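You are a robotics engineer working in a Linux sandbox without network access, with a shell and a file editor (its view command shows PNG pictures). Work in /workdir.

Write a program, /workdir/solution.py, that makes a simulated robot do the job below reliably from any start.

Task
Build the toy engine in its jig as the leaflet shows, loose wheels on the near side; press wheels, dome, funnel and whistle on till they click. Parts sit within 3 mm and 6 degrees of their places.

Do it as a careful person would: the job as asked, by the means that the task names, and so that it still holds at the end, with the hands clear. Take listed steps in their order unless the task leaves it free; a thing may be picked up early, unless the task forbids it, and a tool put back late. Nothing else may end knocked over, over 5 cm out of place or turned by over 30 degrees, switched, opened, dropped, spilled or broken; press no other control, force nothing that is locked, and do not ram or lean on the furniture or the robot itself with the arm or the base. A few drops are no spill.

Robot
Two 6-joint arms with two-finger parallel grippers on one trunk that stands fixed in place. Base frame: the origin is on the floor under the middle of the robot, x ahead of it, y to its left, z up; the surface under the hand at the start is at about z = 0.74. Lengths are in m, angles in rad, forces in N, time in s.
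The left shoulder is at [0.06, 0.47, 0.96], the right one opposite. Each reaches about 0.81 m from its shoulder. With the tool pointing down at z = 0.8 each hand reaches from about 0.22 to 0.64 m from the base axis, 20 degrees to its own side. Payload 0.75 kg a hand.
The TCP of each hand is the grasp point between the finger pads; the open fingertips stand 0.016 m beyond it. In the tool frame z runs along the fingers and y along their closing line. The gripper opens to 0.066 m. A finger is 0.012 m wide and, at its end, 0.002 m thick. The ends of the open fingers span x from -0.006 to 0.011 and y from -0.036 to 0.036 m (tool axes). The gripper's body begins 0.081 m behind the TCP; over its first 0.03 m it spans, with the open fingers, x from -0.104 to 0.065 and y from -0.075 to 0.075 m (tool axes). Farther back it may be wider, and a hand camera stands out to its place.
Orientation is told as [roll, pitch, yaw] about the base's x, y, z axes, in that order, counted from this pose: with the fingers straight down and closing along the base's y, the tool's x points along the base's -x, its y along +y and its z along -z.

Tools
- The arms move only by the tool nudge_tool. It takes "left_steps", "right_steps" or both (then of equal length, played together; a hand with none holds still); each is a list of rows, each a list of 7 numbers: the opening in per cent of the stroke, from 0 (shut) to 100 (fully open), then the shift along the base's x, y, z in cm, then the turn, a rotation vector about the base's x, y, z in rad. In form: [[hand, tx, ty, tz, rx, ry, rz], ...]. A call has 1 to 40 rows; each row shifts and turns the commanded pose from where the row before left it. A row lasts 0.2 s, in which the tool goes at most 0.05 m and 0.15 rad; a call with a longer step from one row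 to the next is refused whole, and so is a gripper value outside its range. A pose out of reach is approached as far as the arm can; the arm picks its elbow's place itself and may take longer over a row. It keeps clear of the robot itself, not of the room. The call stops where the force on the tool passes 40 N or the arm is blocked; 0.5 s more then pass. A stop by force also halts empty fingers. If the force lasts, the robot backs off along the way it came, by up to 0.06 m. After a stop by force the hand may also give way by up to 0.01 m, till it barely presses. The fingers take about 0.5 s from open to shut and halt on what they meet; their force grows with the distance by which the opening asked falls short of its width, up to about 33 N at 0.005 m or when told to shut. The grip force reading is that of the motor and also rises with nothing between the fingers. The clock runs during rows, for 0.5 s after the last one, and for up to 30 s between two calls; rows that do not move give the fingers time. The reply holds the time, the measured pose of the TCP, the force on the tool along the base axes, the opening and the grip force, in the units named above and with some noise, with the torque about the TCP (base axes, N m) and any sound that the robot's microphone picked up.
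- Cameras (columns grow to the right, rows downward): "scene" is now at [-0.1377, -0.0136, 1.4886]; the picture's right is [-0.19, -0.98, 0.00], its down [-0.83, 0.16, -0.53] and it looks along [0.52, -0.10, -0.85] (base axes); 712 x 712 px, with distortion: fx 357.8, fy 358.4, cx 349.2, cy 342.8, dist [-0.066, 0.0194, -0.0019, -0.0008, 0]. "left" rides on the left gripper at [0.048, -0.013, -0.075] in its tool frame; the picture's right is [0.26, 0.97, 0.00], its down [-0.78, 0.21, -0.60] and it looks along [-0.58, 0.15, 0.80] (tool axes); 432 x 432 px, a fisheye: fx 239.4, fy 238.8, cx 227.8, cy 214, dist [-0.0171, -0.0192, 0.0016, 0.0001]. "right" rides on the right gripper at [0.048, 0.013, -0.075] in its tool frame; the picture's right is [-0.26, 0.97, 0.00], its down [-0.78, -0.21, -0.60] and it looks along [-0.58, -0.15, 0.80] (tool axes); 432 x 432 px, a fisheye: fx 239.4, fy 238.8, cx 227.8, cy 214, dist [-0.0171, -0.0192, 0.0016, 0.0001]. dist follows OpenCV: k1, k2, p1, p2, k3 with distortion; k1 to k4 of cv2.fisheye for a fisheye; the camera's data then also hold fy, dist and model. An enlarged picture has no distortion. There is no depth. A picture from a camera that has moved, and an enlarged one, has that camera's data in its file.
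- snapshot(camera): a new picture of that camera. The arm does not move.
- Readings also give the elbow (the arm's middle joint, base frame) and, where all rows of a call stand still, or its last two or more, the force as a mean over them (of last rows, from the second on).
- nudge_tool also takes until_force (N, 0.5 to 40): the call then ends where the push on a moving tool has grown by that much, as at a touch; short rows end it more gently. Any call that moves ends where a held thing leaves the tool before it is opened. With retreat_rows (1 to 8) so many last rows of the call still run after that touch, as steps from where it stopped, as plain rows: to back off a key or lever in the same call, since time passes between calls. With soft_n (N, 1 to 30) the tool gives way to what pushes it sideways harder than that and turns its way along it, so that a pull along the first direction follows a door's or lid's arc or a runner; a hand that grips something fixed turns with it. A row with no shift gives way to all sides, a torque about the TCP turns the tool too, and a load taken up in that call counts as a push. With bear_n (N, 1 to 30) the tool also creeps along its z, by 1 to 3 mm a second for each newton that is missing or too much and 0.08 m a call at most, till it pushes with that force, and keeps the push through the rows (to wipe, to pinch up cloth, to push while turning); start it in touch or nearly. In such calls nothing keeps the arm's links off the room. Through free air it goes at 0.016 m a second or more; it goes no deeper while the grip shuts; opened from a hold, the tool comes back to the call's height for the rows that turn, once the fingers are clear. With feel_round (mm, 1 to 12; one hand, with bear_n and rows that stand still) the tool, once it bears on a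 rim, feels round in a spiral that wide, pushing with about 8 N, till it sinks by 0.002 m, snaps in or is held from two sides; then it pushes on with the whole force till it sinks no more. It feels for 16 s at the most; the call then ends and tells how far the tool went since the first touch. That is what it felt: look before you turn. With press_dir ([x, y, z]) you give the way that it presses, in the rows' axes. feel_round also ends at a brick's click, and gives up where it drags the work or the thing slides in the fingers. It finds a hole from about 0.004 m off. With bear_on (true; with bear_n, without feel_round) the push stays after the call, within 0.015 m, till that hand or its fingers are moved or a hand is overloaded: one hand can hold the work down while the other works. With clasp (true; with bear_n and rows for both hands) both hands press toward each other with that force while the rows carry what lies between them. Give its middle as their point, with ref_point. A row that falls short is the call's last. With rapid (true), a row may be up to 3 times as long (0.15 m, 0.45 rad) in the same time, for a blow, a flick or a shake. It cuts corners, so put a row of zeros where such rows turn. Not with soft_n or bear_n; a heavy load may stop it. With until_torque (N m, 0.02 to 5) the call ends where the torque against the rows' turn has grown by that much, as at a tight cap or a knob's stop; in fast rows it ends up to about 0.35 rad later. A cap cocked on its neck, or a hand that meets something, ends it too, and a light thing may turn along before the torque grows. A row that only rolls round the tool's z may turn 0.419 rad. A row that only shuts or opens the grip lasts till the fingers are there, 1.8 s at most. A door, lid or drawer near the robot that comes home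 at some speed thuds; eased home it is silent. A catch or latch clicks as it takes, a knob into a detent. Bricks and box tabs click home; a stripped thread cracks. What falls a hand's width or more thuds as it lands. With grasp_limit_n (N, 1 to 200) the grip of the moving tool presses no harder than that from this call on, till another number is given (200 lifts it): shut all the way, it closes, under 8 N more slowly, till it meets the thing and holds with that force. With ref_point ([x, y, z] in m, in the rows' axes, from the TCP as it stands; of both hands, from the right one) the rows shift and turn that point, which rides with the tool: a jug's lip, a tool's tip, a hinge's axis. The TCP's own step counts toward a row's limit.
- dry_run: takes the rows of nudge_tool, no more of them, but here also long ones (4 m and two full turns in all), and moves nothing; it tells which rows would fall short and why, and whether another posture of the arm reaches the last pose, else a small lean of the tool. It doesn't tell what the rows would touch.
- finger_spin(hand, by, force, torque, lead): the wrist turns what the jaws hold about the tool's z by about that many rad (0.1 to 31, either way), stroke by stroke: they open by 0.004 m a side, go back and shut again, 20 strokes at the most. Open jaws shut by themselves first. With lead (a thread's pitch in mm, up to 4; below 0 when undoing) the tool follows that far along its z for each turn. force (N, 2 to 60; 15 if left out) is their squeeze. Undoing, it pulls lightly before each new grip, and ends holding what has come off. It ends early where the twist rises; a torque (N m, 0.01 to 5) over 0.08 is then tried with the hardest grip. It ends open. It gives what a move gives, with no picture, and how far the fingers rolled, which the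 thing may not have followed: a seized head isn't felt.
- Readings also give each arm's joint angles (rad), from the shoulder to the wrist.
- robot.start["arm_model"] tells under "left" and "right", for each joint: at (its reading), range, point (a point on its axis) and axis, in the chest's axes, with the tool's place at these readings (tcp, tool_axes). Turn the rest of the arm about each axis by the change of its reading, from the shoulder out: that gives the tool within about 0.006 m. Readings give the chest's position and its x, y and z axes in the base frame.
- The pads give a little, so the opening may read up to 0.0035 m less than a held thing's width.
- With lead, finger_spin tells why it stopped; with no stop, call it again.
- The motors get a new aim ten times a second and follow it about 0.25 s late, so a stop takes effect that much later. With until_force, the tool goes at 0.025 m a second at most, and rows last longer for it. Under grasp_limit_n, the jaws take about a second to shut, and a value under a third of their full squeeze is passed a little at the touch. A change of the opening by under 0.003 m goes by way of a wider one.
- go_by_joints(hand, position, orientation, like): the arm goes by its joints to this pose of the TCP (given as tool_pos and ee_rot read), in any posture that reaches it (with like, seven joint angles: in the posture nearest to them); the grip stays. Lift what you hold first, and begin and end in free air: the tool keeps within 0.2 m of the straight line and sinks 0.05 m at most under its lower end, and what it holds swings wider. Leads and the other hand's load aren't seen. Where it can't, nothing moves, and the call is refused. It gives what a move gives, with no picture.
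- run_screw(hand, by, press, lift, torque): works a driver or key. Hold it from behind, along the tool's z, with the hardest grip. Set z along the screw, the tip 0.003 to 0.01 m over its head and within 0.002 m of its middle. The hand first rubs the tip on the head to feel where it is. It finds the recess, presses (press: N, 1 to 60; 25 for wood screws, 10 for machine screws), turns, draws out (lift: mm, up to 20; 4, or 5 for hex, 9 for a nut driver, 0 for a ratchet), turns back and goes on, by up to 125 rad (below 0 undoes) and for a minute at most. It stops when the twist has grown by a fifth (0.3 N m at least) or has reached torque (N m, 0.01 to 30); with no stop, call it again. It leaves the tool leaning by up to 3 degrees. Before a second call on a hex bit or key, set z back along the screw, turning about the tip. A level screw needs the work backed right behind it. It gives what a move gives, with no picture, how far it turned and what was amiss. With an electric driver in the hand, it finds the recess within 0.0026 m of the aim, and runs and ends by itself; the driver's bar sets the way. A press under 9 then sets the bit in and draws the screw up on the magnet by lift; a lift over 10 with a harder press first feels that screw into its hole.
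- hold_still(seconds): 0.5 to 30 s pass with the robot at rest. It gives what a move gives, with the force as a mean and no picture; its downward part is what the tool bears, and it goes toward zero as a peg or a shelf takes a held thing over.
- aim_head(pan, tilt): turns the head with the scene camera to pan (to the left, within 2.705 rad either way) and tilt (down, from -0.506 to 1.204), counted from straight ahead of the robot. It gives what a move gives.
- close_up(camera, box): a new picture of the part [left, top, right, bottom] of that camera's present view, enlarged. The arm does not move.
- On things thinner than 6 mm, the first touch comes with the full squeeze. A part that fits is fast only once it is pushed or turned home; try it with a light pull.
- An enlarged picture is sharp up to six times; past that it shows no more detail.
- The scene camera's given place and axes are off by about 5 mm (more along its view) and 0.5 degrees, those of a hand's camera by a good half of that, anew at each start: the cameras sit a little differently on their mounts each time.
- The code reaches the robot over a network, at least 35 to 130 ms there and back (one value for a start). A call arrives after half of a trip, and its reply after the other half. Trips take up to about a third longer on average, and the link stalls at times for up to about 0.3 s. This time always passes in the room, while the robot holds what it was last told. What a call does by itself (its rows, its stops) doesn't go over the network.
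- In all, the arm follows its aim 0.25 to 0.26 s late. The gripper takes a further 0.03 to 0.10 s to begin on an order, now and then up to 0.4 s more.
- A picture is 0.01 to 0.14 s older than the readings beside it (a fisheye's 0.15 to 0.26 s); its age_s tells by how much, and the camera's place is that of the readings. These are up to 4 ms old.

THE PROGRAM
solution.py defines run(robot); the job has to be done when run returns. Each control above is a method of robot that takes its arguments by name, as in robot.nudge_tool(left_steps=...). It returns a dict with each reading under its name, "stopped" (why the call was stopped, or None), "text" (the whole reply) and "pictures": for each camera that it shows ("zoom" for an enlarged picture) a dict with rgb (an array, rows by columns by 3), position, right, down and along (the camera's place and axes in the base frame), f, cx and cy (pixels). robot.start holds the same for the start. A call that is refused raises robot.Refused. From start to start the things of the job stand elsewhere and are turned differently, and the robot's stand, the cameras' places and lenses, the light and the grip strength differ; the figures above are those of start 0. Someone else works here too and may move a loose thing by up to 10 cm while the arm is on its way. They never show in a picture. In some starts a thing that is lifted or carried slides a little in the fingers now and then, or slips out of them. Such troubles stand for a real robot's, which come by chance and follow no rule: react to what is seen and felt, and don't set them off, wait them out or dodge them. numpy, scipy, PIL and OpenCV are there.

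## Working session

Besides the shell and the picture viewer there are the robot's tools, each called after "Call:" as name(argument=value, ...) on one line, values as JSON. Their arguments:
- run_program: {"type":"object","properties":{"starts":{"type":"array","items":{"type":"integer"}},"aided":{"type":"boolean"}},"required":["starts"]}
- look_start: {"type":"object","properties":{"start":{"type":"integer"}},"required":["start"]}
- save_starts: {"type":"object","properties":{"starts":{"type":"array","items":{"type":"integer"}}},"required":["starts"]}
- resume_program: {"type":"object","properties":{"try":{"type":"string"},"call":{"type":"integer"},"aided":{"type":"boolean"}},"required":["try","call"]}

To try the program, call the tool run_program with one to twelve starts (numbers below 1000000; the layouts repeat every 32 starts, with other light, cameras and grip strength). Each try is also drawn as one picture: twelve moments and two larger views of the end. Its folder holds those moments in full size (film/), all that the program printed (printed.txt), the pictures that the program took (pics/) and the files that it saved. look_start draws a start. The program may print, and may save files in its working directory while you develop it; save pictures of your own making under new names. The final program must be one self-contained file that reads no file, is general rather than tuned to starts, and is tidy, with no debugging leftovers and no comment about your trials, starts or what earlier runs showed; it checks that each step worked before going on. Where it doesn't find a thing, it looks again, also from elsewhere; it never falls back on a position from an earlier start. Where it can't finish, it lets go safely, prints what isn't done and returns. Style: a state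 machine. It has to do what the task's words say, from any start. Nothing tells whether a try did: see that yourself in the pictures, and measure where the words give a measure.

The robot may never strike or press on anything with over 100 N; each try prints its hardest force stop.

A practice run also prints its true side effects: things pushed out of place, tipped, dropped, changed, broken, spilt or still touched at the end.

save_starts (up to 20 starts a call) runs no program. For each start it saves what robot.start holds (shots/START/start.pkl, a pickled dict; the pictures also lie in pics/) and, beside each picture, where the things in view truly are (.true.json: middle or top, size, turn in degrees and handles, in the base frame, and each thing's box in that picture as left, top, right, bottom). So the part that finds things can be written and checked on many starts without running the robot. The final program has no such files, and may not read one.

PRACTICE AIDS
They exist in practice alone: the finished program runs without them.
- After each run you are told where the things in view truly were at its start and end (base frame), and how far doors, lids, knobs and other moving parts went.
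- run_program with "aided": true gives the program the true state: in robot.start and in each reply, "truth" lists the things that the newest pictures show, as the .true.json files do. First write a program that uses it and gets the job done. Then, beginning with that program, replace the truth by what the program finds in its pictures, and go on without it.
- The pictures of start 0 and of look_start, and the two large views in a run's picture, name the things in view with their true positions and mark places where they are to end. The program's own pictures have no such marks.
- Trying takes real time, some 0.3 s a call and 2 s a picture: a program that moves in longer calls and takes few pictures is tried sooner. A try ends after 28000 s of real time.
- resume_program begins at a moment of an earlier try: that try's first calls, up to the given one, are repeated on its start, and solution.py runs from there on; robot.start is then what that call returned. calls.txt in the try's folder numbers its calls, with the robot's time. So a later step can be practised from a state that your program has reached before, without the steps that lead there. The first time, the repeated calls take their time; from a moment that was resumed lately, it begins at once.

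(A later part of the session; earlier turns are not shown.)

```bash
cd /workdir && cat src/a_math.py src/b_shape.py src/c_parts.py
```

```text
"""Builds the wooden toy engine in its jig, in the order of the leaflet.

The head camera finds the jig and the parts. Every grasp and every fitting is then steered by the
camera on the hand, which matches the outlines of the jig, the parts and its own fingers.
Lengths are in metres unless a table says millimetres; poses are 4 x 4 matrices.
"""
import functools
import itertools
from collections import Counter

import cv2
import numpy as np
from scipy.spatial import ConvexHull, cKDTree
from scipy.spatial.distance import cdist

MM = 1e-3
DEG = np.pi / 180
X, Y, Z = np.eye(3)
HANDS = ("left", "right")


# ----------------------------------------------------------------------------- poses

def unit(v):
    v = np.asarray(v, float)
    return v / np.maximum(np.linalg.norm(v, axis=-1, keepdims=True), 1e-12)


def rot(vector):
    return cv2.Rodrigues(np.asarray(vector, float))[0]


def rotvec(matrix):
    sine = 0.5 * np.array([matrix[2, 1] - matrix[1, 2], matrix[0, 2] - matrix[2, 0], matrix[1, 0] - matrix[0, 1]])
    angle = np.arctan2(np.linalg.norm(sine), 0.5 * (np.trace(matrix) - 1))
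    if angle > 3.1:
        return cv2.Rodrigues(np.ascontiguousarray(matrix))[0].ravel()
    return unit(sine) * angle


def turn_between(a, b):
    """The shortest rotation vector that takes direction a to direction b."""
    axis = np.cross(a, b)
    return unit(axis) * np.arctan2(np.linalg.norm(axis), np.dot(a, b))


def pose(position=(0, 0, 0), rotation=None):
    out = np.eye(4)
    out[:3, 3] = position
    if rotation is not None:
        out[:3, :3] = rotation
    return out


def inv(p):
    return pose(-p[:3, :3].T @ p[:3, 3], p[:3, :3].T)


def apply(p, points):
    return np.asarray(points) @ p[:3, :3].T + p[:3, 3]


def shifted(p, shift):
    return pose(p[:3, 3] + shift, p[:3, :3])


def motion(step, pivot):
    """The rigid motion that turns by step[3:] about the pivot and then shifts by step[:3]."""
    turn = rot(step[3:])
    return pose(pivot - turn @ pivot + step[:3], turn)


def difference(a, b):
    """The shift and rotation vector that lead from pose b to pose a."""
    return np.r_[a[:3, 3] - b[:3, 3], rotvec(a[:3, :3] @ b[:3, :3].T)]


def stepped(p, step):
    return motion(step, p[:3, 3]) @ p


def norm(v):
    return float(np.linalg.norm(v))


def wrap(angle):
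    return (angle + np.pi) % (2 * np.pi) - np.pi


# ----------------------------------------------------------------------------- shapes

SMOOTH, RIDGE, VALLEY = range(3)


class Shape:
    """Edges for matching with a picture, and convex solids for hiding and for collisions.

    The building methods take millimetres."""

    def __init__(self):
        self.ends, self.normals, self.kinds = np.zeros((0, 2, 3)), np.zeros((0, 2, 3)), np.zeros(0, int)
        self.solids, self.corners, self.cloud = [], [], np.zeros((0, 3))

    def mesh(self, vertices, faces):
        vertices = np.asarray(vertices, float) * MM
        sides, rows = {}, []
        for face in faces:
            loop = vertices[face]
            normal = np.cross(loop - loop[0], np.roll(loop, -1, 0) - loop[0]).sum(0)
            if norm(normal) > 1e-12:
                for a, b in zip(face, face[1:] + face[:1]):
                    sides[a, b] = unit(normal)
        for (a, b), left in sides.items():
            right = sides.get((b, a))
            if a < b and right is not None and left @ right < 0.9999:
                convex = np.cross(left, right) @ (vertices[b] - vertices[a]) > 0
                if left @ right < 0.9:
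                    rows.append((a, b, left, right, RIDGE if convex else VALLEY))
                elif convex:
                    rows.append((a, b, left, right, SMOOTH))
        self.ends = np.r_[self.ends, [vertices[[r[0], r[1]]] for r in rows]]
        self.normals = np.r_[self.normals, [r[2:4] for r in rows]]
        self.kinds = np.r_[self.kinds, [r[4] for r in rows]]
        return self

    def solid(self, points):
        points = np.asarray(points, float).reshape(-1, 3) * MM
        hull = ConvexHull(points)
        self.solids.append(np.unique(hull.equations.round(6), axis=0))
        self.corners.append(points[hull.vertices])
        spacing = max(4 * MM, np.ptp(points, axis=0).max() / 25)
        cloud = np.concatenate([points[hull.vertices]] + [np.linspace(a, b, int(norm(b - a) / spacing) + 2) for face in points[hull.simplices]
                                                          for a, b in itertools.combinations(face, 2)])
        self.cloud = np.r_[self.cloud, cloud[np.unique((cloud / spacing).round(), axis=0, return_index=True)[1]], points[hull.vertices]]
        return self

    def box(self, x, y, z):
        return self.solid(list(itertools.product(x, y, z)))

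    def keep_edges(self, kept):
        self.ends, self.normals, self.kinds = self.ends[kept], self.normals[kept], self.kinds[kept]

    def loft(self, rings, solid=True):
        """Joins rings of points, each counter-clockwise as seen from the last one."""
        n = len(rings[0])
        faces = [list(range(n))[::-1], [(len(rings) - 1) * n + i for i in range(n)]]
        for k, i in itertools.product(range(len(rings) - 1), range(n)):
            faces.append([k * n + i, k * n + (i + 1) % n, (k + 1) * n + (i + 1) % n, (k + 1) * n + i])
        self.mesh(np.concatenate(rings), faces)
        return self.solid(rings) if solid else self

    def slab(self, x, y, z, corner=0.0, bevel=0.0):
        """A box over the given ranges, with cut upright corners and bevelled top and bottom edges."""
        def ring(height, inset):
            (x0, x1), (y0, y1) = (x[0] + inset, x[1] - inset), (y[0] + inset, y[1] - inset)
            c = corner - 0.586 * inset
            if corner == 0:
                return np.array([(x0, y0, height), (x1, y0, height), (x1, y1, height), (x0, y1, height)])
            return np.array([(a, b, height) for a, b in ((x0 + c, y0), (x1 - c, y0), (x1, y0 + c), (x1, y1 - c),
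                                                         (x1 - c, y1), (x0 + c, y1), (x0, y1 - c), (x0, y0 + c))])
        levels = [(z[0], bevel), (z[0] + bevel, 0), (z[1] - bevel, 0), (z[1], bevel)] if bevel else zip(z, (0, 0))
        return self.loft([ring(*level) for level in levels])

    def prism(self, outline, x, solid=True):
        """An outline in (y, z), counter-clockwise, drawn out over a range of x."""
        return self.loft([np.array([(end, a, b) for a, b in outline]) for end in x], solid)

    def lathe(self, profile, at=(0, 0), pieces=None):
        """A profile of (radius, z) from the bottom up; pieces are the index ranges of its convex parts."""
        self.loft([circle(radius, height, at, 36) for radius, height in profile], solid=False)
        for first, last in pieces or [(0, len(profile) - 1)]:
            self.solid([circle(radius, height, at, 16) for radius, height in profile[first:last + 1]])
        return self

    def mark(self, loop, normal):
        """A closed line on a flat face: the rim of a hole or of a painted spot."""
        loop = np.asarray(loop, float) * MM
        self.ends = np.r_[self.ends, np.stack([loop, np.roll(loop, -1, 0)], 1)]
        self.normals = np.r_[self.normals, np.tile(normal, (len(loop), 2, 1))]
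        self.kinds = np.r_[self.kinds, [RIDGE] * len(loop)]
        return self

    def holes(self, radius, places, bottom, top):
        for at in places:
            self.mark(circle(radius, top, at), Z).mark(circle(radius, bottom, at), -Z)
        return self


def circle(radius, height, at=(0, 0), count=24):
    angles = np.arange(count) * 2 * np.pi / count
    return np.c_[at[0] + radius * np.cos(angles), at[1] + radius * np.sin(angles), np.full(count, height)]


class Body:
    """A shape at a pose."""

    def __init__(self, shape, place, colour=None):
        self.shape, self.pose, self.colour = shape, place, colour

    def hides(self, eye, points, skin=0.25 * MM):
        """Which of the points the body hides from the eye."""
        back = inv(self.pose)
        eye, points = apply(back, eye), apply(back, points)
        rays = points - eye
        directions, hidden = unit(rays), np.zeros(len(points), bool)
        for planes, corners in zip(self.shape.solids, self.shape.corners):
            centre = corners.mean(0)
            miss = np.linalg.norm(np.cross(directions, centre - eye), axis=1)
            near = np.flatnonzero(~hidden & (miss < np.linalg.norm(corners - centre, axis=1).max()))
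            if len(near):
                height = planes[:, :3] @ eye + planes[:, 3] + skin
                slope = rays[near] @ planes[:, :3].T
                crossing = -height / np.where(np.abs(slope) < 1e-12, 1e-12, slope)
                enter = np.where(slope < 0, crossing, 0).max(1)
                leave = np.where(slope >= 0, crossing, 1).min(1)
                hidden[near] = np.maximum(enter, 0) < np.minimum(leave, 1)
        return hidden


class Cluster:
    """The solids of some bodies with points on their edges, for measuring distances."""

    def __init__(self, bodies):
        self.planes = [planes @ inv(body.pose) for body in bodies for planes in body.shape.solids]
        corners = [apply(body.pose, corners) for body in bodies for corners in body.shape.corners]
        self.centres = np.array([(points.min(0) + points.max(0)) / 2 for points in corners])
        self.radii = np.array([np.linalg.norm(points - centre, axis=1).max() for points, centre in zip(corners, self.centres)])
        self.points = np.concatenate([apply(body.pose, body.shape.cloud) for body in bodies])

    def distance(self, points, limit):
        near = cdist(self.centres, points) < self.radii[:, None] + limit
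        return min([limit] + [(points[near[k]] @ self.planes[k][:, :3].T + self.planes[k][:, 3]).max(1).min()
                              for k in np.flatnonzero(near.any(1))])

    def clearance(self, other, place, limit):
        """The distance, up to the limit, to another cluster that is put at a pose."""
        return other.distance(apply(inv(place), self.points), self.distance(apply(place, other.points), limit))


# ----------------------------------------------------------------------------- the engine's parts

TABLE = 0.74
SLOTS = (52, 0, -52)
AXLE_HEIGHT = 33


def jig_shape():
    """The jig with the chassis in it. The engine runs along y, with the tall peg at the plus end."""
    outline = [(-119, 22), (119, 22), (119, 38), (102, 38), (102, 58)]
    for y in SLOTS:
        outline += [(y + 8, 58), (y + 8, 39), (y + 5.5, 39), (y + 5.5, 28),
                    (y - 5.5, 28), (y - 5.5, 39), (y - 8, 39), (y - 8, 58)]
    shape = Shape().prism(outline + [(-102, 58), (-102, 38), (-119, 38)], (-20, 20), solid=False)
    shape.slab((-20, 20), (-119, 119), (0, 22)).box((-20, 20), (-119, 119), (22, 28))
    for lower, upper in (((-119, -57.5), (-102, -60)), ((-46.5, -5.5), (-44, -8)),
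                         ((5.5, 46.5), (8, 44)), ((57.5, 119), (60, 102))):
        shape.box((-20, 20), lower, (27, 38)).box((-20, 20), upper, (37, 58))
    for y, top in ((78, 154), (26, 97.6), (-26, 122.2), (-78, 122.2)):
        shape.lathe([(5, 57), (5, top - 2.2), (3.5, top)], (0, y))
    for end in (1, -1):
        shape.lathe([(3.9, 37), (3.9, 51), (2.6, 53)], (0, end * 110.5))
        shape.slab((-30.1, 30.1), sorted((end * 120, end * 150)), (0, 31)).mark(circle(2.9, 31.3, (0, end * 135.3)), Z)
        for side in (1, -1):
            shape.slab(sorted((side * 21, side * 30.1)), sorted((end * 95, end * 119)), (0, 31))
    return shape


def drum_shape(length, holes):
    """A lying cylinder, flat at the top and the bottom."""
    angles = np.linspace(-1, 1, 9) * np.arcsin(22 / 25)
    side = 25 * np.c_[np.cos(angles), np.sin(angles)]
    return Shape().prism(np.r_[side, -side] + (0, 22), (-length / 2, length / 2)).holes(5.5, holes, 0, 44)


def cab_shape():
    shape = Shape().slab((-26, 26), (-26, 26), (0, 66), corner=2).holes(5.5, [(0, 0)], 0, 66)
    window = circle(11.2, 26, (0, 46.5))[:, [2, 0, 1]]
    for quarter in range(4):
        turn = rot(Z * quarter * np.pi / 2)
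        shape.mark(window @ turn.T, turn @ X)
    return shape


def wheel_shape():
    return Shape().lathe([(20, 0), (22, 2), (22, 10), (20, 12)])


class Grip:
    """Where the pads can close on a part, in mm: on a point that the fingertips pass by depth.

    A band of two heights in place of the point's z lets the fingertips go down to the band's far end."""

    def __init__(self, point, closing, width, depth, cost=0.0):
        self.across, self.band = np.array(point[:2]) * MM, np.atleast_1d(point[2]) * MM
        self.closing, self.width, self.depth, self.cost = closing, width * MM, depth * MM, cost

    def point(self, lean):
        below = self.depth * abs(np.cos(lean)) + 5.5 * MM * abs(np.sin(lean))
        if len(self.band) == 1 or abs(np.cos(lean)) < 0.3:
            return np.r_[self.across, self.band.mean()]
        return np.r_[self.across, self.band[0] + below if np.cos(lean) > 0 else self.band[1] - below]


class Kind:
    """A kind of part, as it stands upright on the origin.

    turns: in how many turns about z it looks the same (0 for round parts); flips: whether also upside down.
    sides: the directions that can point down once it has fallen over."""

    def __init__(self, name, pieces, turns, flips, grips, sides):
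        self.name, self.pieces, self.round, self.flips, self.grips = name, pieces, turns == 0, flips, grips
        self.colour = pieces[0][1]
        self.corners = np.concatenate([corners for shape, _ in pieces for corners in shape.corners])
        self.height = self.corners[:, 2].max()
        self.middle = Z * self.height / 2
        self.turns = turns or 24
        self.symmetries = np.array([pose(rotation=rot(Z * 2 * np.pi * k / self.turns)) for k in range(self.turns)])
        if flips:
            self.symmetries = np.r_[self.symmetries, self.symmetries @ pose(Z * self.height, rot(X * np.pi))]
        self.rests = [np.eye(4)] + [self.resting(pose(rotation=rot(turn_between(unit(side + 1e-6 * X), -Z)))) for side in sides]

    def resting(self, place):
        """The same turn, with the middle above the origin and the lowest point on it."""
        return shifted(place, -np.r_[apply(place, self.middle)[:2], apply(place, self.corners)[:, 2].min()])

    def bodies(self, place):
        return [Body(shape, place, colour) for shape, colour in self.pieces]


AXLE = Kind("axle", [(wheel_shape(), "red"),
                     (Shape().lathe([(5, 11), (5, 54), (4, 54.01), (4, 65), (3, 66)], pieces=[(0, 1), (2, 4)]), "wood")],
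            0, False, [Grip((0, 0, 62.5), Y, 8, 4), Grip((0, 0, 40), Y, 10, 5)], [X + 0.32 * Z])
WHEEL = Kind("wheel", [(wheel_shape().holes(9.5, [(0, 0)], 0, 12).holes(5, [(0, 0)], 0, 12), "red")],
             0, False, [Grip((0, 0, (2.5, 9.5)), Y, 44, 4)], [X, Z])
KEEPER = Kind("keeper", [(Shape().slab((-7.4, 7.4), (-19.8, 19.8), (0, 18.8), corner=0.6, bevel=0.6), "walnut")], 2, True,
              [Grip((0, 0, (11, 19)), Y, 39.6, 2), Grip((0, 0, 10), Y, 39.6, 3), Grip((0, 0, 10), X, 14.8, 3)]
              + [Grip((0, y, (11, 19)), X, 14.8, 2, abs(y) / 40) for y in (0, 12, -12)], [X, Y])
BEAM = Kind("buffer beam", [(Shape().slab((-8, 8), (-29, 29), (0, 19.6), corner=1.5).holes(4.4, [(0, 0)], 0, 19.6), "yellow")], 2, True,
            [Grip((0, 0, 10), Y, 58, 3)] + [Grip((0, y, 10), X, 16, 2, abs(y) / 25) for y in (0, 26, -26)], [X, Y])
PLATE = Kind("footplate", [(Shape().slab((-120, 120), (-29, 29), (0, 10), corner=3)
                            .holes(5.5, [(x, 0) for x in (-78, -26, 26, 78)], 0, 10), "walnut")], 2, True,
             [Grip((x, 0, (2, 8)), Y, 58, 3, (x / 40) ** 2) for x in (0, 20, -20, 40, -40, 65, -65, 95, -95)], [Y])
BOILER = Kind("boiler", [(drum_shape(102, [(-26, 0), (26, 0)]), "green")], 2, True,
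              [Grip((x, 0, 22), Y, 50, 8, (x / 45) ** 2) for x in (0, 20, -20, 38, -38)], [X, Y])
SMOKEBOX = Kind("smokebox", [(drum_shape(52, [(0, 0)]), "black")], 2, True, [Grip((0, 0, 22), Y, 50, 8), Grip((0, 0, 26), X, 52, 3)], [X, Y])
CAB = Kind("cab", [(cab_shape(), "blue")], 4, False, [Grip((0, 0, z), Y, 52, 3) for z in (33, 52)], [X, Z])
ROOF = Kind("roof", [(Shape().lathe([(29, 0), (29, 6), (12, 10)]).holes(5.5, [(0, 0)], 0, 10), "white")],
            0, False, [Grip((0, 0, (1.6, 7)), Y, 58, 3)], [X, Z])
WHISTLE = Kind("whistle", [(Shape().lathe([(9.8, 0), (9.8, 13), (5, 15), (5, 19), (7.5, 21), (7.5, 22), (3, 27)],
                                          pieces=[(0, 2), (3, 6)]), "red")],
               0, False, [Grip((0, 0, (2.5, 12)), Y, 19.6, 4)], [X])
DOME = Kind("dome", [(Shape().lathe([(14, 0), (14, 12), (13.2, 15.5), (11.6, 18.7), (9.2, 21.4), (5, 23.4), (1, 24)]), "yellow")],
            0, False, [Grip((0, 0, (2.5, 13)), Y, 28, 4)], [X, Z])
FUNNEL = Kind("funnel", [(Shape().lathe([(11.5, 0), (11.2, 11), (10, 24), (16.8, 38), (16.8, 42)], pieces=[(0, 2), (2, 4)]), "black")],
              0, False, [Grip((0, 0, 39), Y, 33.6, 5), Grip((0, 0, (3, 14)), Y, 23, 4)], [X - 0.14 * Z, Z])
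CAPS = (DOME, FUNNEL, WHISTLE)


class Step:
    """One part's place in the jig's frame, in mm, with its turn in quarters.

    catches: how far from that place it meets a peg or a rim on its way in; it is let go short of it."""

    def __init__(self, kind, position, turn, catches, short=0):
        self.kind, self.place = kind, pose(np.array(position) * MM, rot(turn * np.pi / 2))
        self.catches, self.short, self.entry = np.array(catches) * MM, short * MM, -X if kind is WHEEL else Z
        self.y = self.place[1, 3]

    def __str__(self):
        return f"the {self.kind.name} at {self.y / MM:+.0f} mm"


STEPS = ([Step(AXLE, (32, y, AXLE_HEIGHT), -Y, [30]) for y in SLOTS]
         + [Step(WHEEL, (-22, y, AXLE_HEIGHT), -Y, [12]) for y in sorted(SLOTS, key=abs)]
         + [Step(KEEPER, (0, y, 39), Z, [19], short=9.5) for y in SLOTS]
         + [Step(BEAM, (0, y, 38), Z, [20, 15]) for y in (110.5, -110.5)]
         + [Step(PLATE, (0, 0, 58), Z, [96, 64.2, 39.6]), Step(BOILER, (0, 0, 68), Z, [54.2, 29.6]),
            Step(SMOKEBOX, (0, -78, 68), Z, [54.2, 44]), Step(CAB, (0, 78, 68), Z, [86, 44]), Step(ROOF, (0, 78, 134), Z, [20]),
            Step(DOME, (0, -26, 112), Z, [10.2]), Step(FUNNEL, (0, -78, 112), Z, [10.2]), Step(WHISTLE, (0, 78, 144), Z, [10])])

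JIG = jig_shape()
LEAFLET = Shape().loft([np.array([(lean, -210, z), (back, -210, z), (back, 210, z), (lean, 210, z)])
                        for lean, back, z in ((0, 170, 0), (160, 170, 255))])
APRON = Shape().box((-160, 60), (-110, 110), (0, 30))
STAND = Shape().box((-400, 185), (-700, 700), (600, 840))


# ----------------------------------------------------------------------------- the hand's shape

FULL_GAP = 0.066
PAD_MIDDLE, FINGERTIP = 3.4 * MM, 15.5 * MM


def finger_shape(side):
    """One finger, with the end of its pad at y = 0. The pads lean together toward the tips."""
    levels = [(-74, -22, 18, 8, 31), (-50, -27, 29, 6.5, 30), (-30, -18.7, 17.4, 4.84, 22.2), (15.5, -1.6, 8.5, 0, 1.45)]
    rings = [np.array([(x0, side * y0, z), (x1, side * y0, z), (x1, side * y1, z), (x0, side * y1, z)])[::side]
             for z, x0, x1, y0, y1 in levels]
    shape = Shape().loft(rings[2:])
    shape.keep_edges(shape.ends[:, :, 2].max(1) > 0)
    return shape.solid(rings[1:3]).solid(rings[:2])


def palm_shape():
    """The rail, the two camera housings and the wrist."""
    shape = Shape().box((-24, 22), (-75, 75), (-103, -73)).box((20, 66), (-25, 25), (-94, -72))
    shape.solid([(x, y, z) for y in (-23, 23) for x, z in ((-20, -100), (-63, -112), (-103, -95), (-113, -118), (-74, -138), (-20, -138))])
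    return shape.box((-24, 24), (-34, 34), (-230, -100))


FINGERS = {side: finger_shape(side) for side in (1, -1)}
PALM = palm_shape()


def finger_bodies(tool, gap):
    return [Body(shape, tool @ pose(Y * side * gap / 2), "black") for side, shape in FINGERS.items()]
```

```bash
cd /workdir && cat src/d_vision.py
```

```text
# ----------------------------------------------------------------------------- pictures

# The colours of each material from shade to glare, in a picture whose mat has the colour MAT.
MAT = np.array([100.0, 110.0, 106.0])
PALETTE = {
    "mat": [(46, 52, 48), (62, 70, 65), (82, 90, 86), (94, 107, 106), (110, 117, 112), (111, 126, 126), (132, 146, 144)],
    "wood": [(84, 62, 36), (120, 94, 60), (131, 114, 86), (173, 143, 108), (165, 150, 122), (206, 193, 167), (235, 225, 205)],
    "walnut": [(28, 16, 6), (46, 26, 5), (86, 55, 28), (95, 67, 46), (104, 80, 66), (139, 125, 124), (185, 182, 188)],
    "red": [(60, 10, 3), (96, 18, 5), (173, 52, 36), (163, 67, 59), (170, 100, 96)],
    "yellow": [(80, 62, 4), (133, 108, 3), (198, 166, 27), (206, 176, 66), (179, 161, 86)],
    "green": [(6, 36, 10), (14, 59, 15), (30, 90, 42), (66, 130, 83), (114, 162, 136)],
    "blue": [(2, 26, 64), (16, 52, 93), (43, 99, 176), (102, 139, 202), (74, 96, 125)],
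    "white": [(156, 164, 170), (175, 195, 207), (210, 213, 218), (235, 244, 251)],
    "black": [(6, 9, 10), (16, 14, 9), (21, 18, 25), (41, 37, 41), (49, 48, 55), (83, 87, 97), (120, 124, 138)],
}
COLOURS = list(PALETTE)


def tone(rgb):
    """Colour coordinates in which shade counts for little."""
    total = rgb.sum(-1) + 45
    return np.stack([(rgb[..., 0] - rgb[..., 1]) / total, (rgb[..., 1] - rgb[..., 2]) / total,
                     0.075 * np.log(total)], -1).astype(np.float32)


def colour_table():
    """The chance of each material for every colour on a grid of 64 levels a channel."""
    levels = np.arange(64) ** 2 / 11.0
    colours = np.stack(np.meshgrid(levels, levels, levels, indexing="ij"), -1).reshape(-1, 3)
    gaps = np.stack([cKDTree(tone(np.concatenate([np.linspace(a, b, 12) for a, b in zip(ramp, ramp[1:])]))).query(tone(colours))[0]
                     for ramp in PALETTE.values()])
    weights = np.exp((gaps.min(0) - gaps) / (0.004 + 1.0 / (colours.sum(1) + 45)))
    return (weights / weights.sum(0)).astype(np.float32)


COLOUR_TABLE = colour_table()


class View:
    """A picture with its lens and the pose at which its camera is believed to be."""

    def __init__(self, picture):
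        left, _, right = np.linalg.svd(np.c_[picture["right"], picture["down"], picture["along"]])
        self.pose = pose(picture["position"], left @ right)
        self.image = cv2.GaussianBlur(np.asarray(picture["rgb"], np.float32), (0, 0), 0.7)
        self.size = np.array(self.image.shape[1::-1])
        self.focal = np.array([picture["f"], picture.get("fy", picture["f"])])
        self.centre = np.array([picture["cx"], picture["cy"]])
        self.fisheye = picture.get("model") == "fisheye"
        self.dist = np.asarray(picture.get("dist", np.zeros(5)), float)
        self.mat, self.codes, self.chances = MAT, None, {}

    @property
    def eye(self):
        return self.pose[:3, 3]

    def project(self, points):
        x, y, z = np.moveaxis((np.asarray(points) - self.eye) @ self.pose[:3, :3], -1, 0)
        k = self.dist
        if self.fisheye:
            across = np.maximum(np.hypot(x, y), 1e-9)
            angle = np.arctan2(across, z)
            scale = angle * np.polyval([k[3], k[2], k[1], k[0], 1], np.minimum(angle, 1.5) ** 2) / across
            return np.stack([x * scale, y * scale], -1) * self.focal + self.centre
        a, b = x / np.maximum(z, 1e-3), y / np.maximum(z, 1e-3)
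        r2 = a * a + b * b
        scale = 1 + k[0] * r2 + k[1] * r2 * r2
        return np.stack([a * scale + 2 * k[2] * a * b + k[3] * (r2 + 2 * a * a),
                         b * scale + k[2] * (r2 + 2 * b * b) + 2 * k[3] * a * b], -1) * self.focal + self.centre

    def shows(self, pixels, margin=4):
        inside = ((pixels > margin) & (pixels < self.size - 1 - margin)).all(-1)
        if self.fisheye:
            inside &= np.linalg.norm(pixels - self.centre, axis=-1) < 0.93 * self.focal[0]
        return inside

    def balance(self, points, guess=None):
        """Takes the colour of the mat from points that mostly lie on it."""
        pixels = self.project(points)
        colours = sample(self.image, pixels[self.shows(pixels)])
        colours = colours[colours.sum(1) > 90]
        if guess is not None and len(colours):
            colours = colours[np.linalg.norm((tone(colours) - tone(guess)) * (1, 1, 0.6), axis=1) < 0.05]
        self.mat = np.median(colours, 0) if len(colours) > 30 else MAT if guess is None else guess
        self.codes, self.chances = None, {}

    def chance(self, colour, blur=0.0):
        """For each pixel, the chance that it shows this material."""
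        if self.codes is None:
            levels = np.sqrt(self.image * (11 * MAT / self.mat).astype(np.float32)).round().clip(0, 63).astype(np.int32)
            self.codes = (levels[..., 0] * 64 + levels[..., 1]) * 64 + levels[..., 2]
        if (colour, blur) not in self.chances:
            self.chances[colour, blur] = (cv2.GaussianBlur(self.chance(colour), (0, 0), blur) if blur
                                          else COLOUR_TABLE[COLOURS.index(colour)][self.codes])
        return self.chances[colour, blur]


def sample(image, pixels):
    """Reads an image between its pixels."""
    count = int(np.prod(pixels.shape[:-1]))
    flat = np.zeros((-(-max(count, 1) // 1024) * 1024, 2), np.float32)
    flat[:count] = pixels.reshape(-1, 2)
    values = cv2.remap(image, flat.reshape(-1, 1024, 2), None, cv2.INTER_LINEAR, borderMode=cv2.BORDER_REPLICATE)
    return values.reshape((-1,) + image.shape[2:])[:count].reshape(pixels.shape[:-1] + image.shape[2:])


class Outline:
    """The points on the edges of some bodies that a view should show."""

    def __init__(self, view, bodies, hiders, moved, spacing=4.0):
        self.view = view
        eye = apply(inv(moved), view.eye)
        points, tangents, outward, rim, colours = (np.concatenate(column) for column in
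                                                   zip(*(self.trace(body, eye, moved, spacing) for body in bodies)))
        keep = view.shows(view.project(apply(moved, points)))
        for body in bodies:
            keep[keep] = ~body.hides(eye, points[keep])
        for body in hiders:
            keep[keep] = ~body.hides(view.eye, apply(moved, points[keep]), skin=-0.8 * MM)
        points, tangents, outward, rim, colours = (column[keep] for column in (points, tangents, outward, rim, colours))
        beside = points + outward * (2.5 / view.focal[0]) * np.linalg.norm(points - eye, axis=1, keepdims=True)
        beyond = eye + unit(beside - eye) * 1.5
        for body, start, ends in [(b, eye, beyond) for b in bodies] + [(b, view.eye, apply(moved, beyond)) for b in hiders]:
            alike = rim & (colours == COLOURS.index(body.colour))
            if alike.any():
                rim[alike] = ~body.hides(start, ends[alike], skin=0)
        self.points, self.tangents, self.outward, self.rim, self.colours = points, tangents, outward, rim, colours

    def trace(self, body, eye, moved, spacing):
        """Points, directions and outward sides of the body's edges; rims are where it ends in the picture."""
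        shape, turn = body.shape, body.pose[:3, :3]
        sight = apply(inv(body.pose), eye) - shape.ends.mean(1)
        facing = np.einsum("ekj,ej->ek", shape.normals, sight) > 0
        rim = (facing[:, 0] != facing[:, 1]) & (shape.kinds != VALLEY)
        edges = np.flatnonzero(rim | (facing.all(1) & (shape.kinds != SMOOTH)))
        ends = apply(body.pose, shape.ends[edges])
        lengths = np.linalg.norm(np.diff(self.view.project(apply(moved, ends)), axis=1)[:, 0], axis=1)
        total = np.r_[0, np.cumsum(np.minimum(lengths, 600))]
        marks = np.arange(spacing / 2, total[-1], spacing)
        which = np.searchsorted(total, marks) - 1
        share = ((marks - total[which]) / np.diff(total)[which])[:, None]
        points = ends[which, 0] * (1 - share) + ends[which, 1] * share
        tangents = unit(ends[which, 1] - ends[which, 0])
        outward = unit(np.cross(tangents, eye - points))
        outward *= np.where((outward * (shape.normals[edges[which]].sum(1) @ turn.T)).sum(1) < 0, -1, 1)[:, None]
        return points, tangents, outward, rim[edges[which]], np.full(len(points), COLOURS.index(body.colour))

    def linearise(self, moved, pivot, spread):
        """Pixels, outward normals, and how the pixels move with each column of the spread."""
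        points, turn = apply(moved, self.points), moved[:3, :3]
        pixels = self.view.project(points)
        slopes = np.stack([self.view.project(points + 1e-5 * axis) - pixels for axis in (X, Y, Z)], -1) / 1e-5
        along = unit(np.einsum("nij,nj->ni", slopes, self.tangents @ turn.T))
        normals = np.c_[along[:, 1], -along[:, 0]]
        normals *= np.sign(np.einsum("ni,nij,nj->n", normals, slopes, self.outward @ turn.T))[:, None]
        speeds = spread[:3].T[None] + np.cross(spread[3:].T[None], (points - apply(moved, pivot))[:, None])
        return pixels, normals, np.einsum("nij,nkj->nik", slopes, speeds)

    def own_colour(self, pixels, blur=0.0, among=slice(None)):
        """The chance, at some pixels for each point, of that point's own material."""
        colours, out = self.colours[among], np.zeros(pixels.shape[:-1], np.float32)
        for colour in np.unique(colours):
            out[colours == colour] = sample(self.view.chance(COLOURS[colour], blur), pixels[colours == colour])
        return out

    def contrast(self, pixels, normals, blur, among):
        """How well the two sides of each point differ: by its material on a rim, else by any colour."""
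        inner, outer = pixels - normals * (1.5 + blur), pixels + normals * (1.5 + blur)
        if self.rim[among].all():
            return self.own_colour(inner, blur, among) - self.own_colour(outer, blur, among)
        step = np.linalg.norm(sample(self.view.image, pixels - normals * 1.2) - sample(self.view.image, pixels + normals * 1.2), axis=-1)
        return step / (step + 12)

    def edges(self, pixels, normals, reach):
        """Where edges of the picture cross each normal, and how well each suits the point."""
        steps = np.arange(-reach - 3, reach + 3.1, 0.5)
        line = pixels[:, None] + normals[:, None] * steps[:, None]
        along = np.c_[-normals[:, 1], normals[:, 0]][:, None] * 1.5
        values = sum(sample(self.view.image, line + k * along) for k in (-1, 0, 1)) * (MAT / self.view.mat / 3)
        slope = np.linalg.norm(values[:, 6:-4] - values[:, 4:-6], axis=2)
        before, here, after = slope[:, :-2], slope[:, 1:-1], slope[:, 2:]
        peak = (here > before) & (here >= after) & (here > 2.5)
        offsets = steps[6:-6] + np.where(peak, 0.25 * (before - after) / np.minimum(before - 2 * here + after, -1e-6), 0)
        own = self.own_colour(line)
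        inside, outside = np.maximum(own[:, :-12], own[:, 3:-9]), np.minimum(own[:, 12:], own[:, 9:-3])
        suits = np.where(self.rim[:, None], 0.1 + 0.9 * (0.25 + 0.75 * inside) * (1 - outside),
                         0.1 + 0.4 * np.maximum(inside, outside))
        return offsets, np.where(peak, here / (here + 8), 0) * suits


class Match:
    """The rigid motion that lays the outlines of some bodies onto what the views show.

    The columns of spread are the likely motions about the pivot, one standard deviation each.
    Rims lead the match, unless it is plain: then all edges count, as for wood in front of wood."""

    def __init__(self, views, bodies, hiders, pivot, spread, plain=False):
        self.views, self.bodies, self.hiders, self.plain = views, bodies, hiders, plain
        self.pivot, self.spread = np.asarray(pivot, float), spread
        self.amounts = np.zeros(spread.shape[1])
        self.information = np.eye(spread.shape[1])
        self.score, self.count = 0.0, 0
        outlines = self.outlines()
        if sum(self.leading(outline).sum() for outline in outlines) >= 8:
            if self.search(outlines):
                outlines = self.outlines()
            self.refine(outlines, 7, (1.5, 1.2) if plain else (3.0, 2.5, 2.0, 1.5))
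            self.refine(self.outlines(), 4, (1.5, 1.2, 1.0, 0.8, 0.8))

    @property
    def motion(self):
        return motion(self.spread @ self.amounts, self.pivot)

    @property
    def covariance(self):
        return self.spread @ np.linalg.inv(self.information) @ self.spread.T

    def outlines(self):
        return [Outline(view, self.bodies, self.hiders, self.motion, 2.0 if self.plain else 4.0) for view in self.views]

    def leading(self, outline):
        return outline.rim | self.plain

    def search(self, outlines):
        """Tries many motions against the blurred colours, narrowing in on the best."""
        random, size = np.random.default_rng(0), len(self.amounts)
        doubt, searched = np.eye(size), False
        for _ in range(9):
            parts = []
            for outline in outlines:
                rims = np.flatnonzero(self.leading(outline))
                rims = rims[::len(rims) // 160 + 1]
                parts.append([outline, rims] + [column[rims] for column in outline.linearise(self.motion, self.pivot, self.spread)])
            width = np.median(np.concatenate([np.linalg.norm(part[4] @ doubt, axis=(1, 2)) for part in parts]))
            if width < (0.8 if self.plain else 2.0):
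                break
            blur = float(2 ** np.clip(np.floor(np.log2(width / 3)), 0, 3))
            tries = random.standard_normal((900, size)) @ doubt.T * 1.2
            merit = -0.004 * ((self.amounts + tries) ** 2).sum(1)
            for outline, rims, pixels, normals, speeds in parts:
                contrast = outline.contrast(pixels[:, None] + np.einsum("nik,tk->nti", speeds, tries), normals[:, None], blur, rims)
                merit += contrast.sum(0) / sum(len(part[1]) for part in parts)
            best = tries[np.argsort(-merit)[:25]]
            centre = best[:8].mean(0)
            doubt = np.linalg.cholesky((best - centre).T @ (best - centre) / len(best) + 0.04 * doubt @ doubt.T)
            self.amounts, searched = self.amounts + centre, True
        return searched

    def refine(self, outlines, reach, widths):
        """Draws the outline to the nearest suitable edges, with a narrowing tolerance in pixels."""
        rows = []
        for outline in outlines:
            pixels, normals, speeds = outline.linearise(self.motion, self.pivot, self.spread)
            rows.append((np.einsum("ni,nik->nk", normals, speeds), *outline.edges(pixels, normals, reach), self.leading(outline)))
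        slopes, offsets, strengths, rim = (np.concatenate(column) for column in zip(*rows))
        if not rim.any():
            return
        start = self.amounts
        for width in widths:
            misses = offsets - (slopes @ (self.amounts - start))[:, None]
            pulls = strengths * np.exp(-0.5 * (misses / width) ** 2)
            total = pulls.sum(1)
            weights = total / (total + 0.12) * np.where(rim, 1, 0.6)
            trust = weights / (0.5 * width) ** 2 / max(1, weights.sum() / 60)
            self.information = slopes.T @ (slopes * trust[:, None]) + np.eye(len(start))
            pull = slopes.T @ (trust * (pulls * misses).sum(1) / (total + 1e-9)) - self.amounts
            self.amounts = self.amounts + np.linalg.solve(self.information, pull)
        found = (strengths * np.exp(-0.5 * (misses / 1.2) ** 2)).max(1)
        self.score, self.count = float(np.minimum(found[rim] / 0.35, 1).mean()), int(rim.sum())


def spread_of(shift, turn):
    """Likely motions from standard deviations along and about the axes; zero rules a motion out."""
    sizes = np.r_[np.broadcast_to(shift, 3), np.broadcast_to(turn, 3)]
    return np.diag(sizes)[:, sizes > 0]
```

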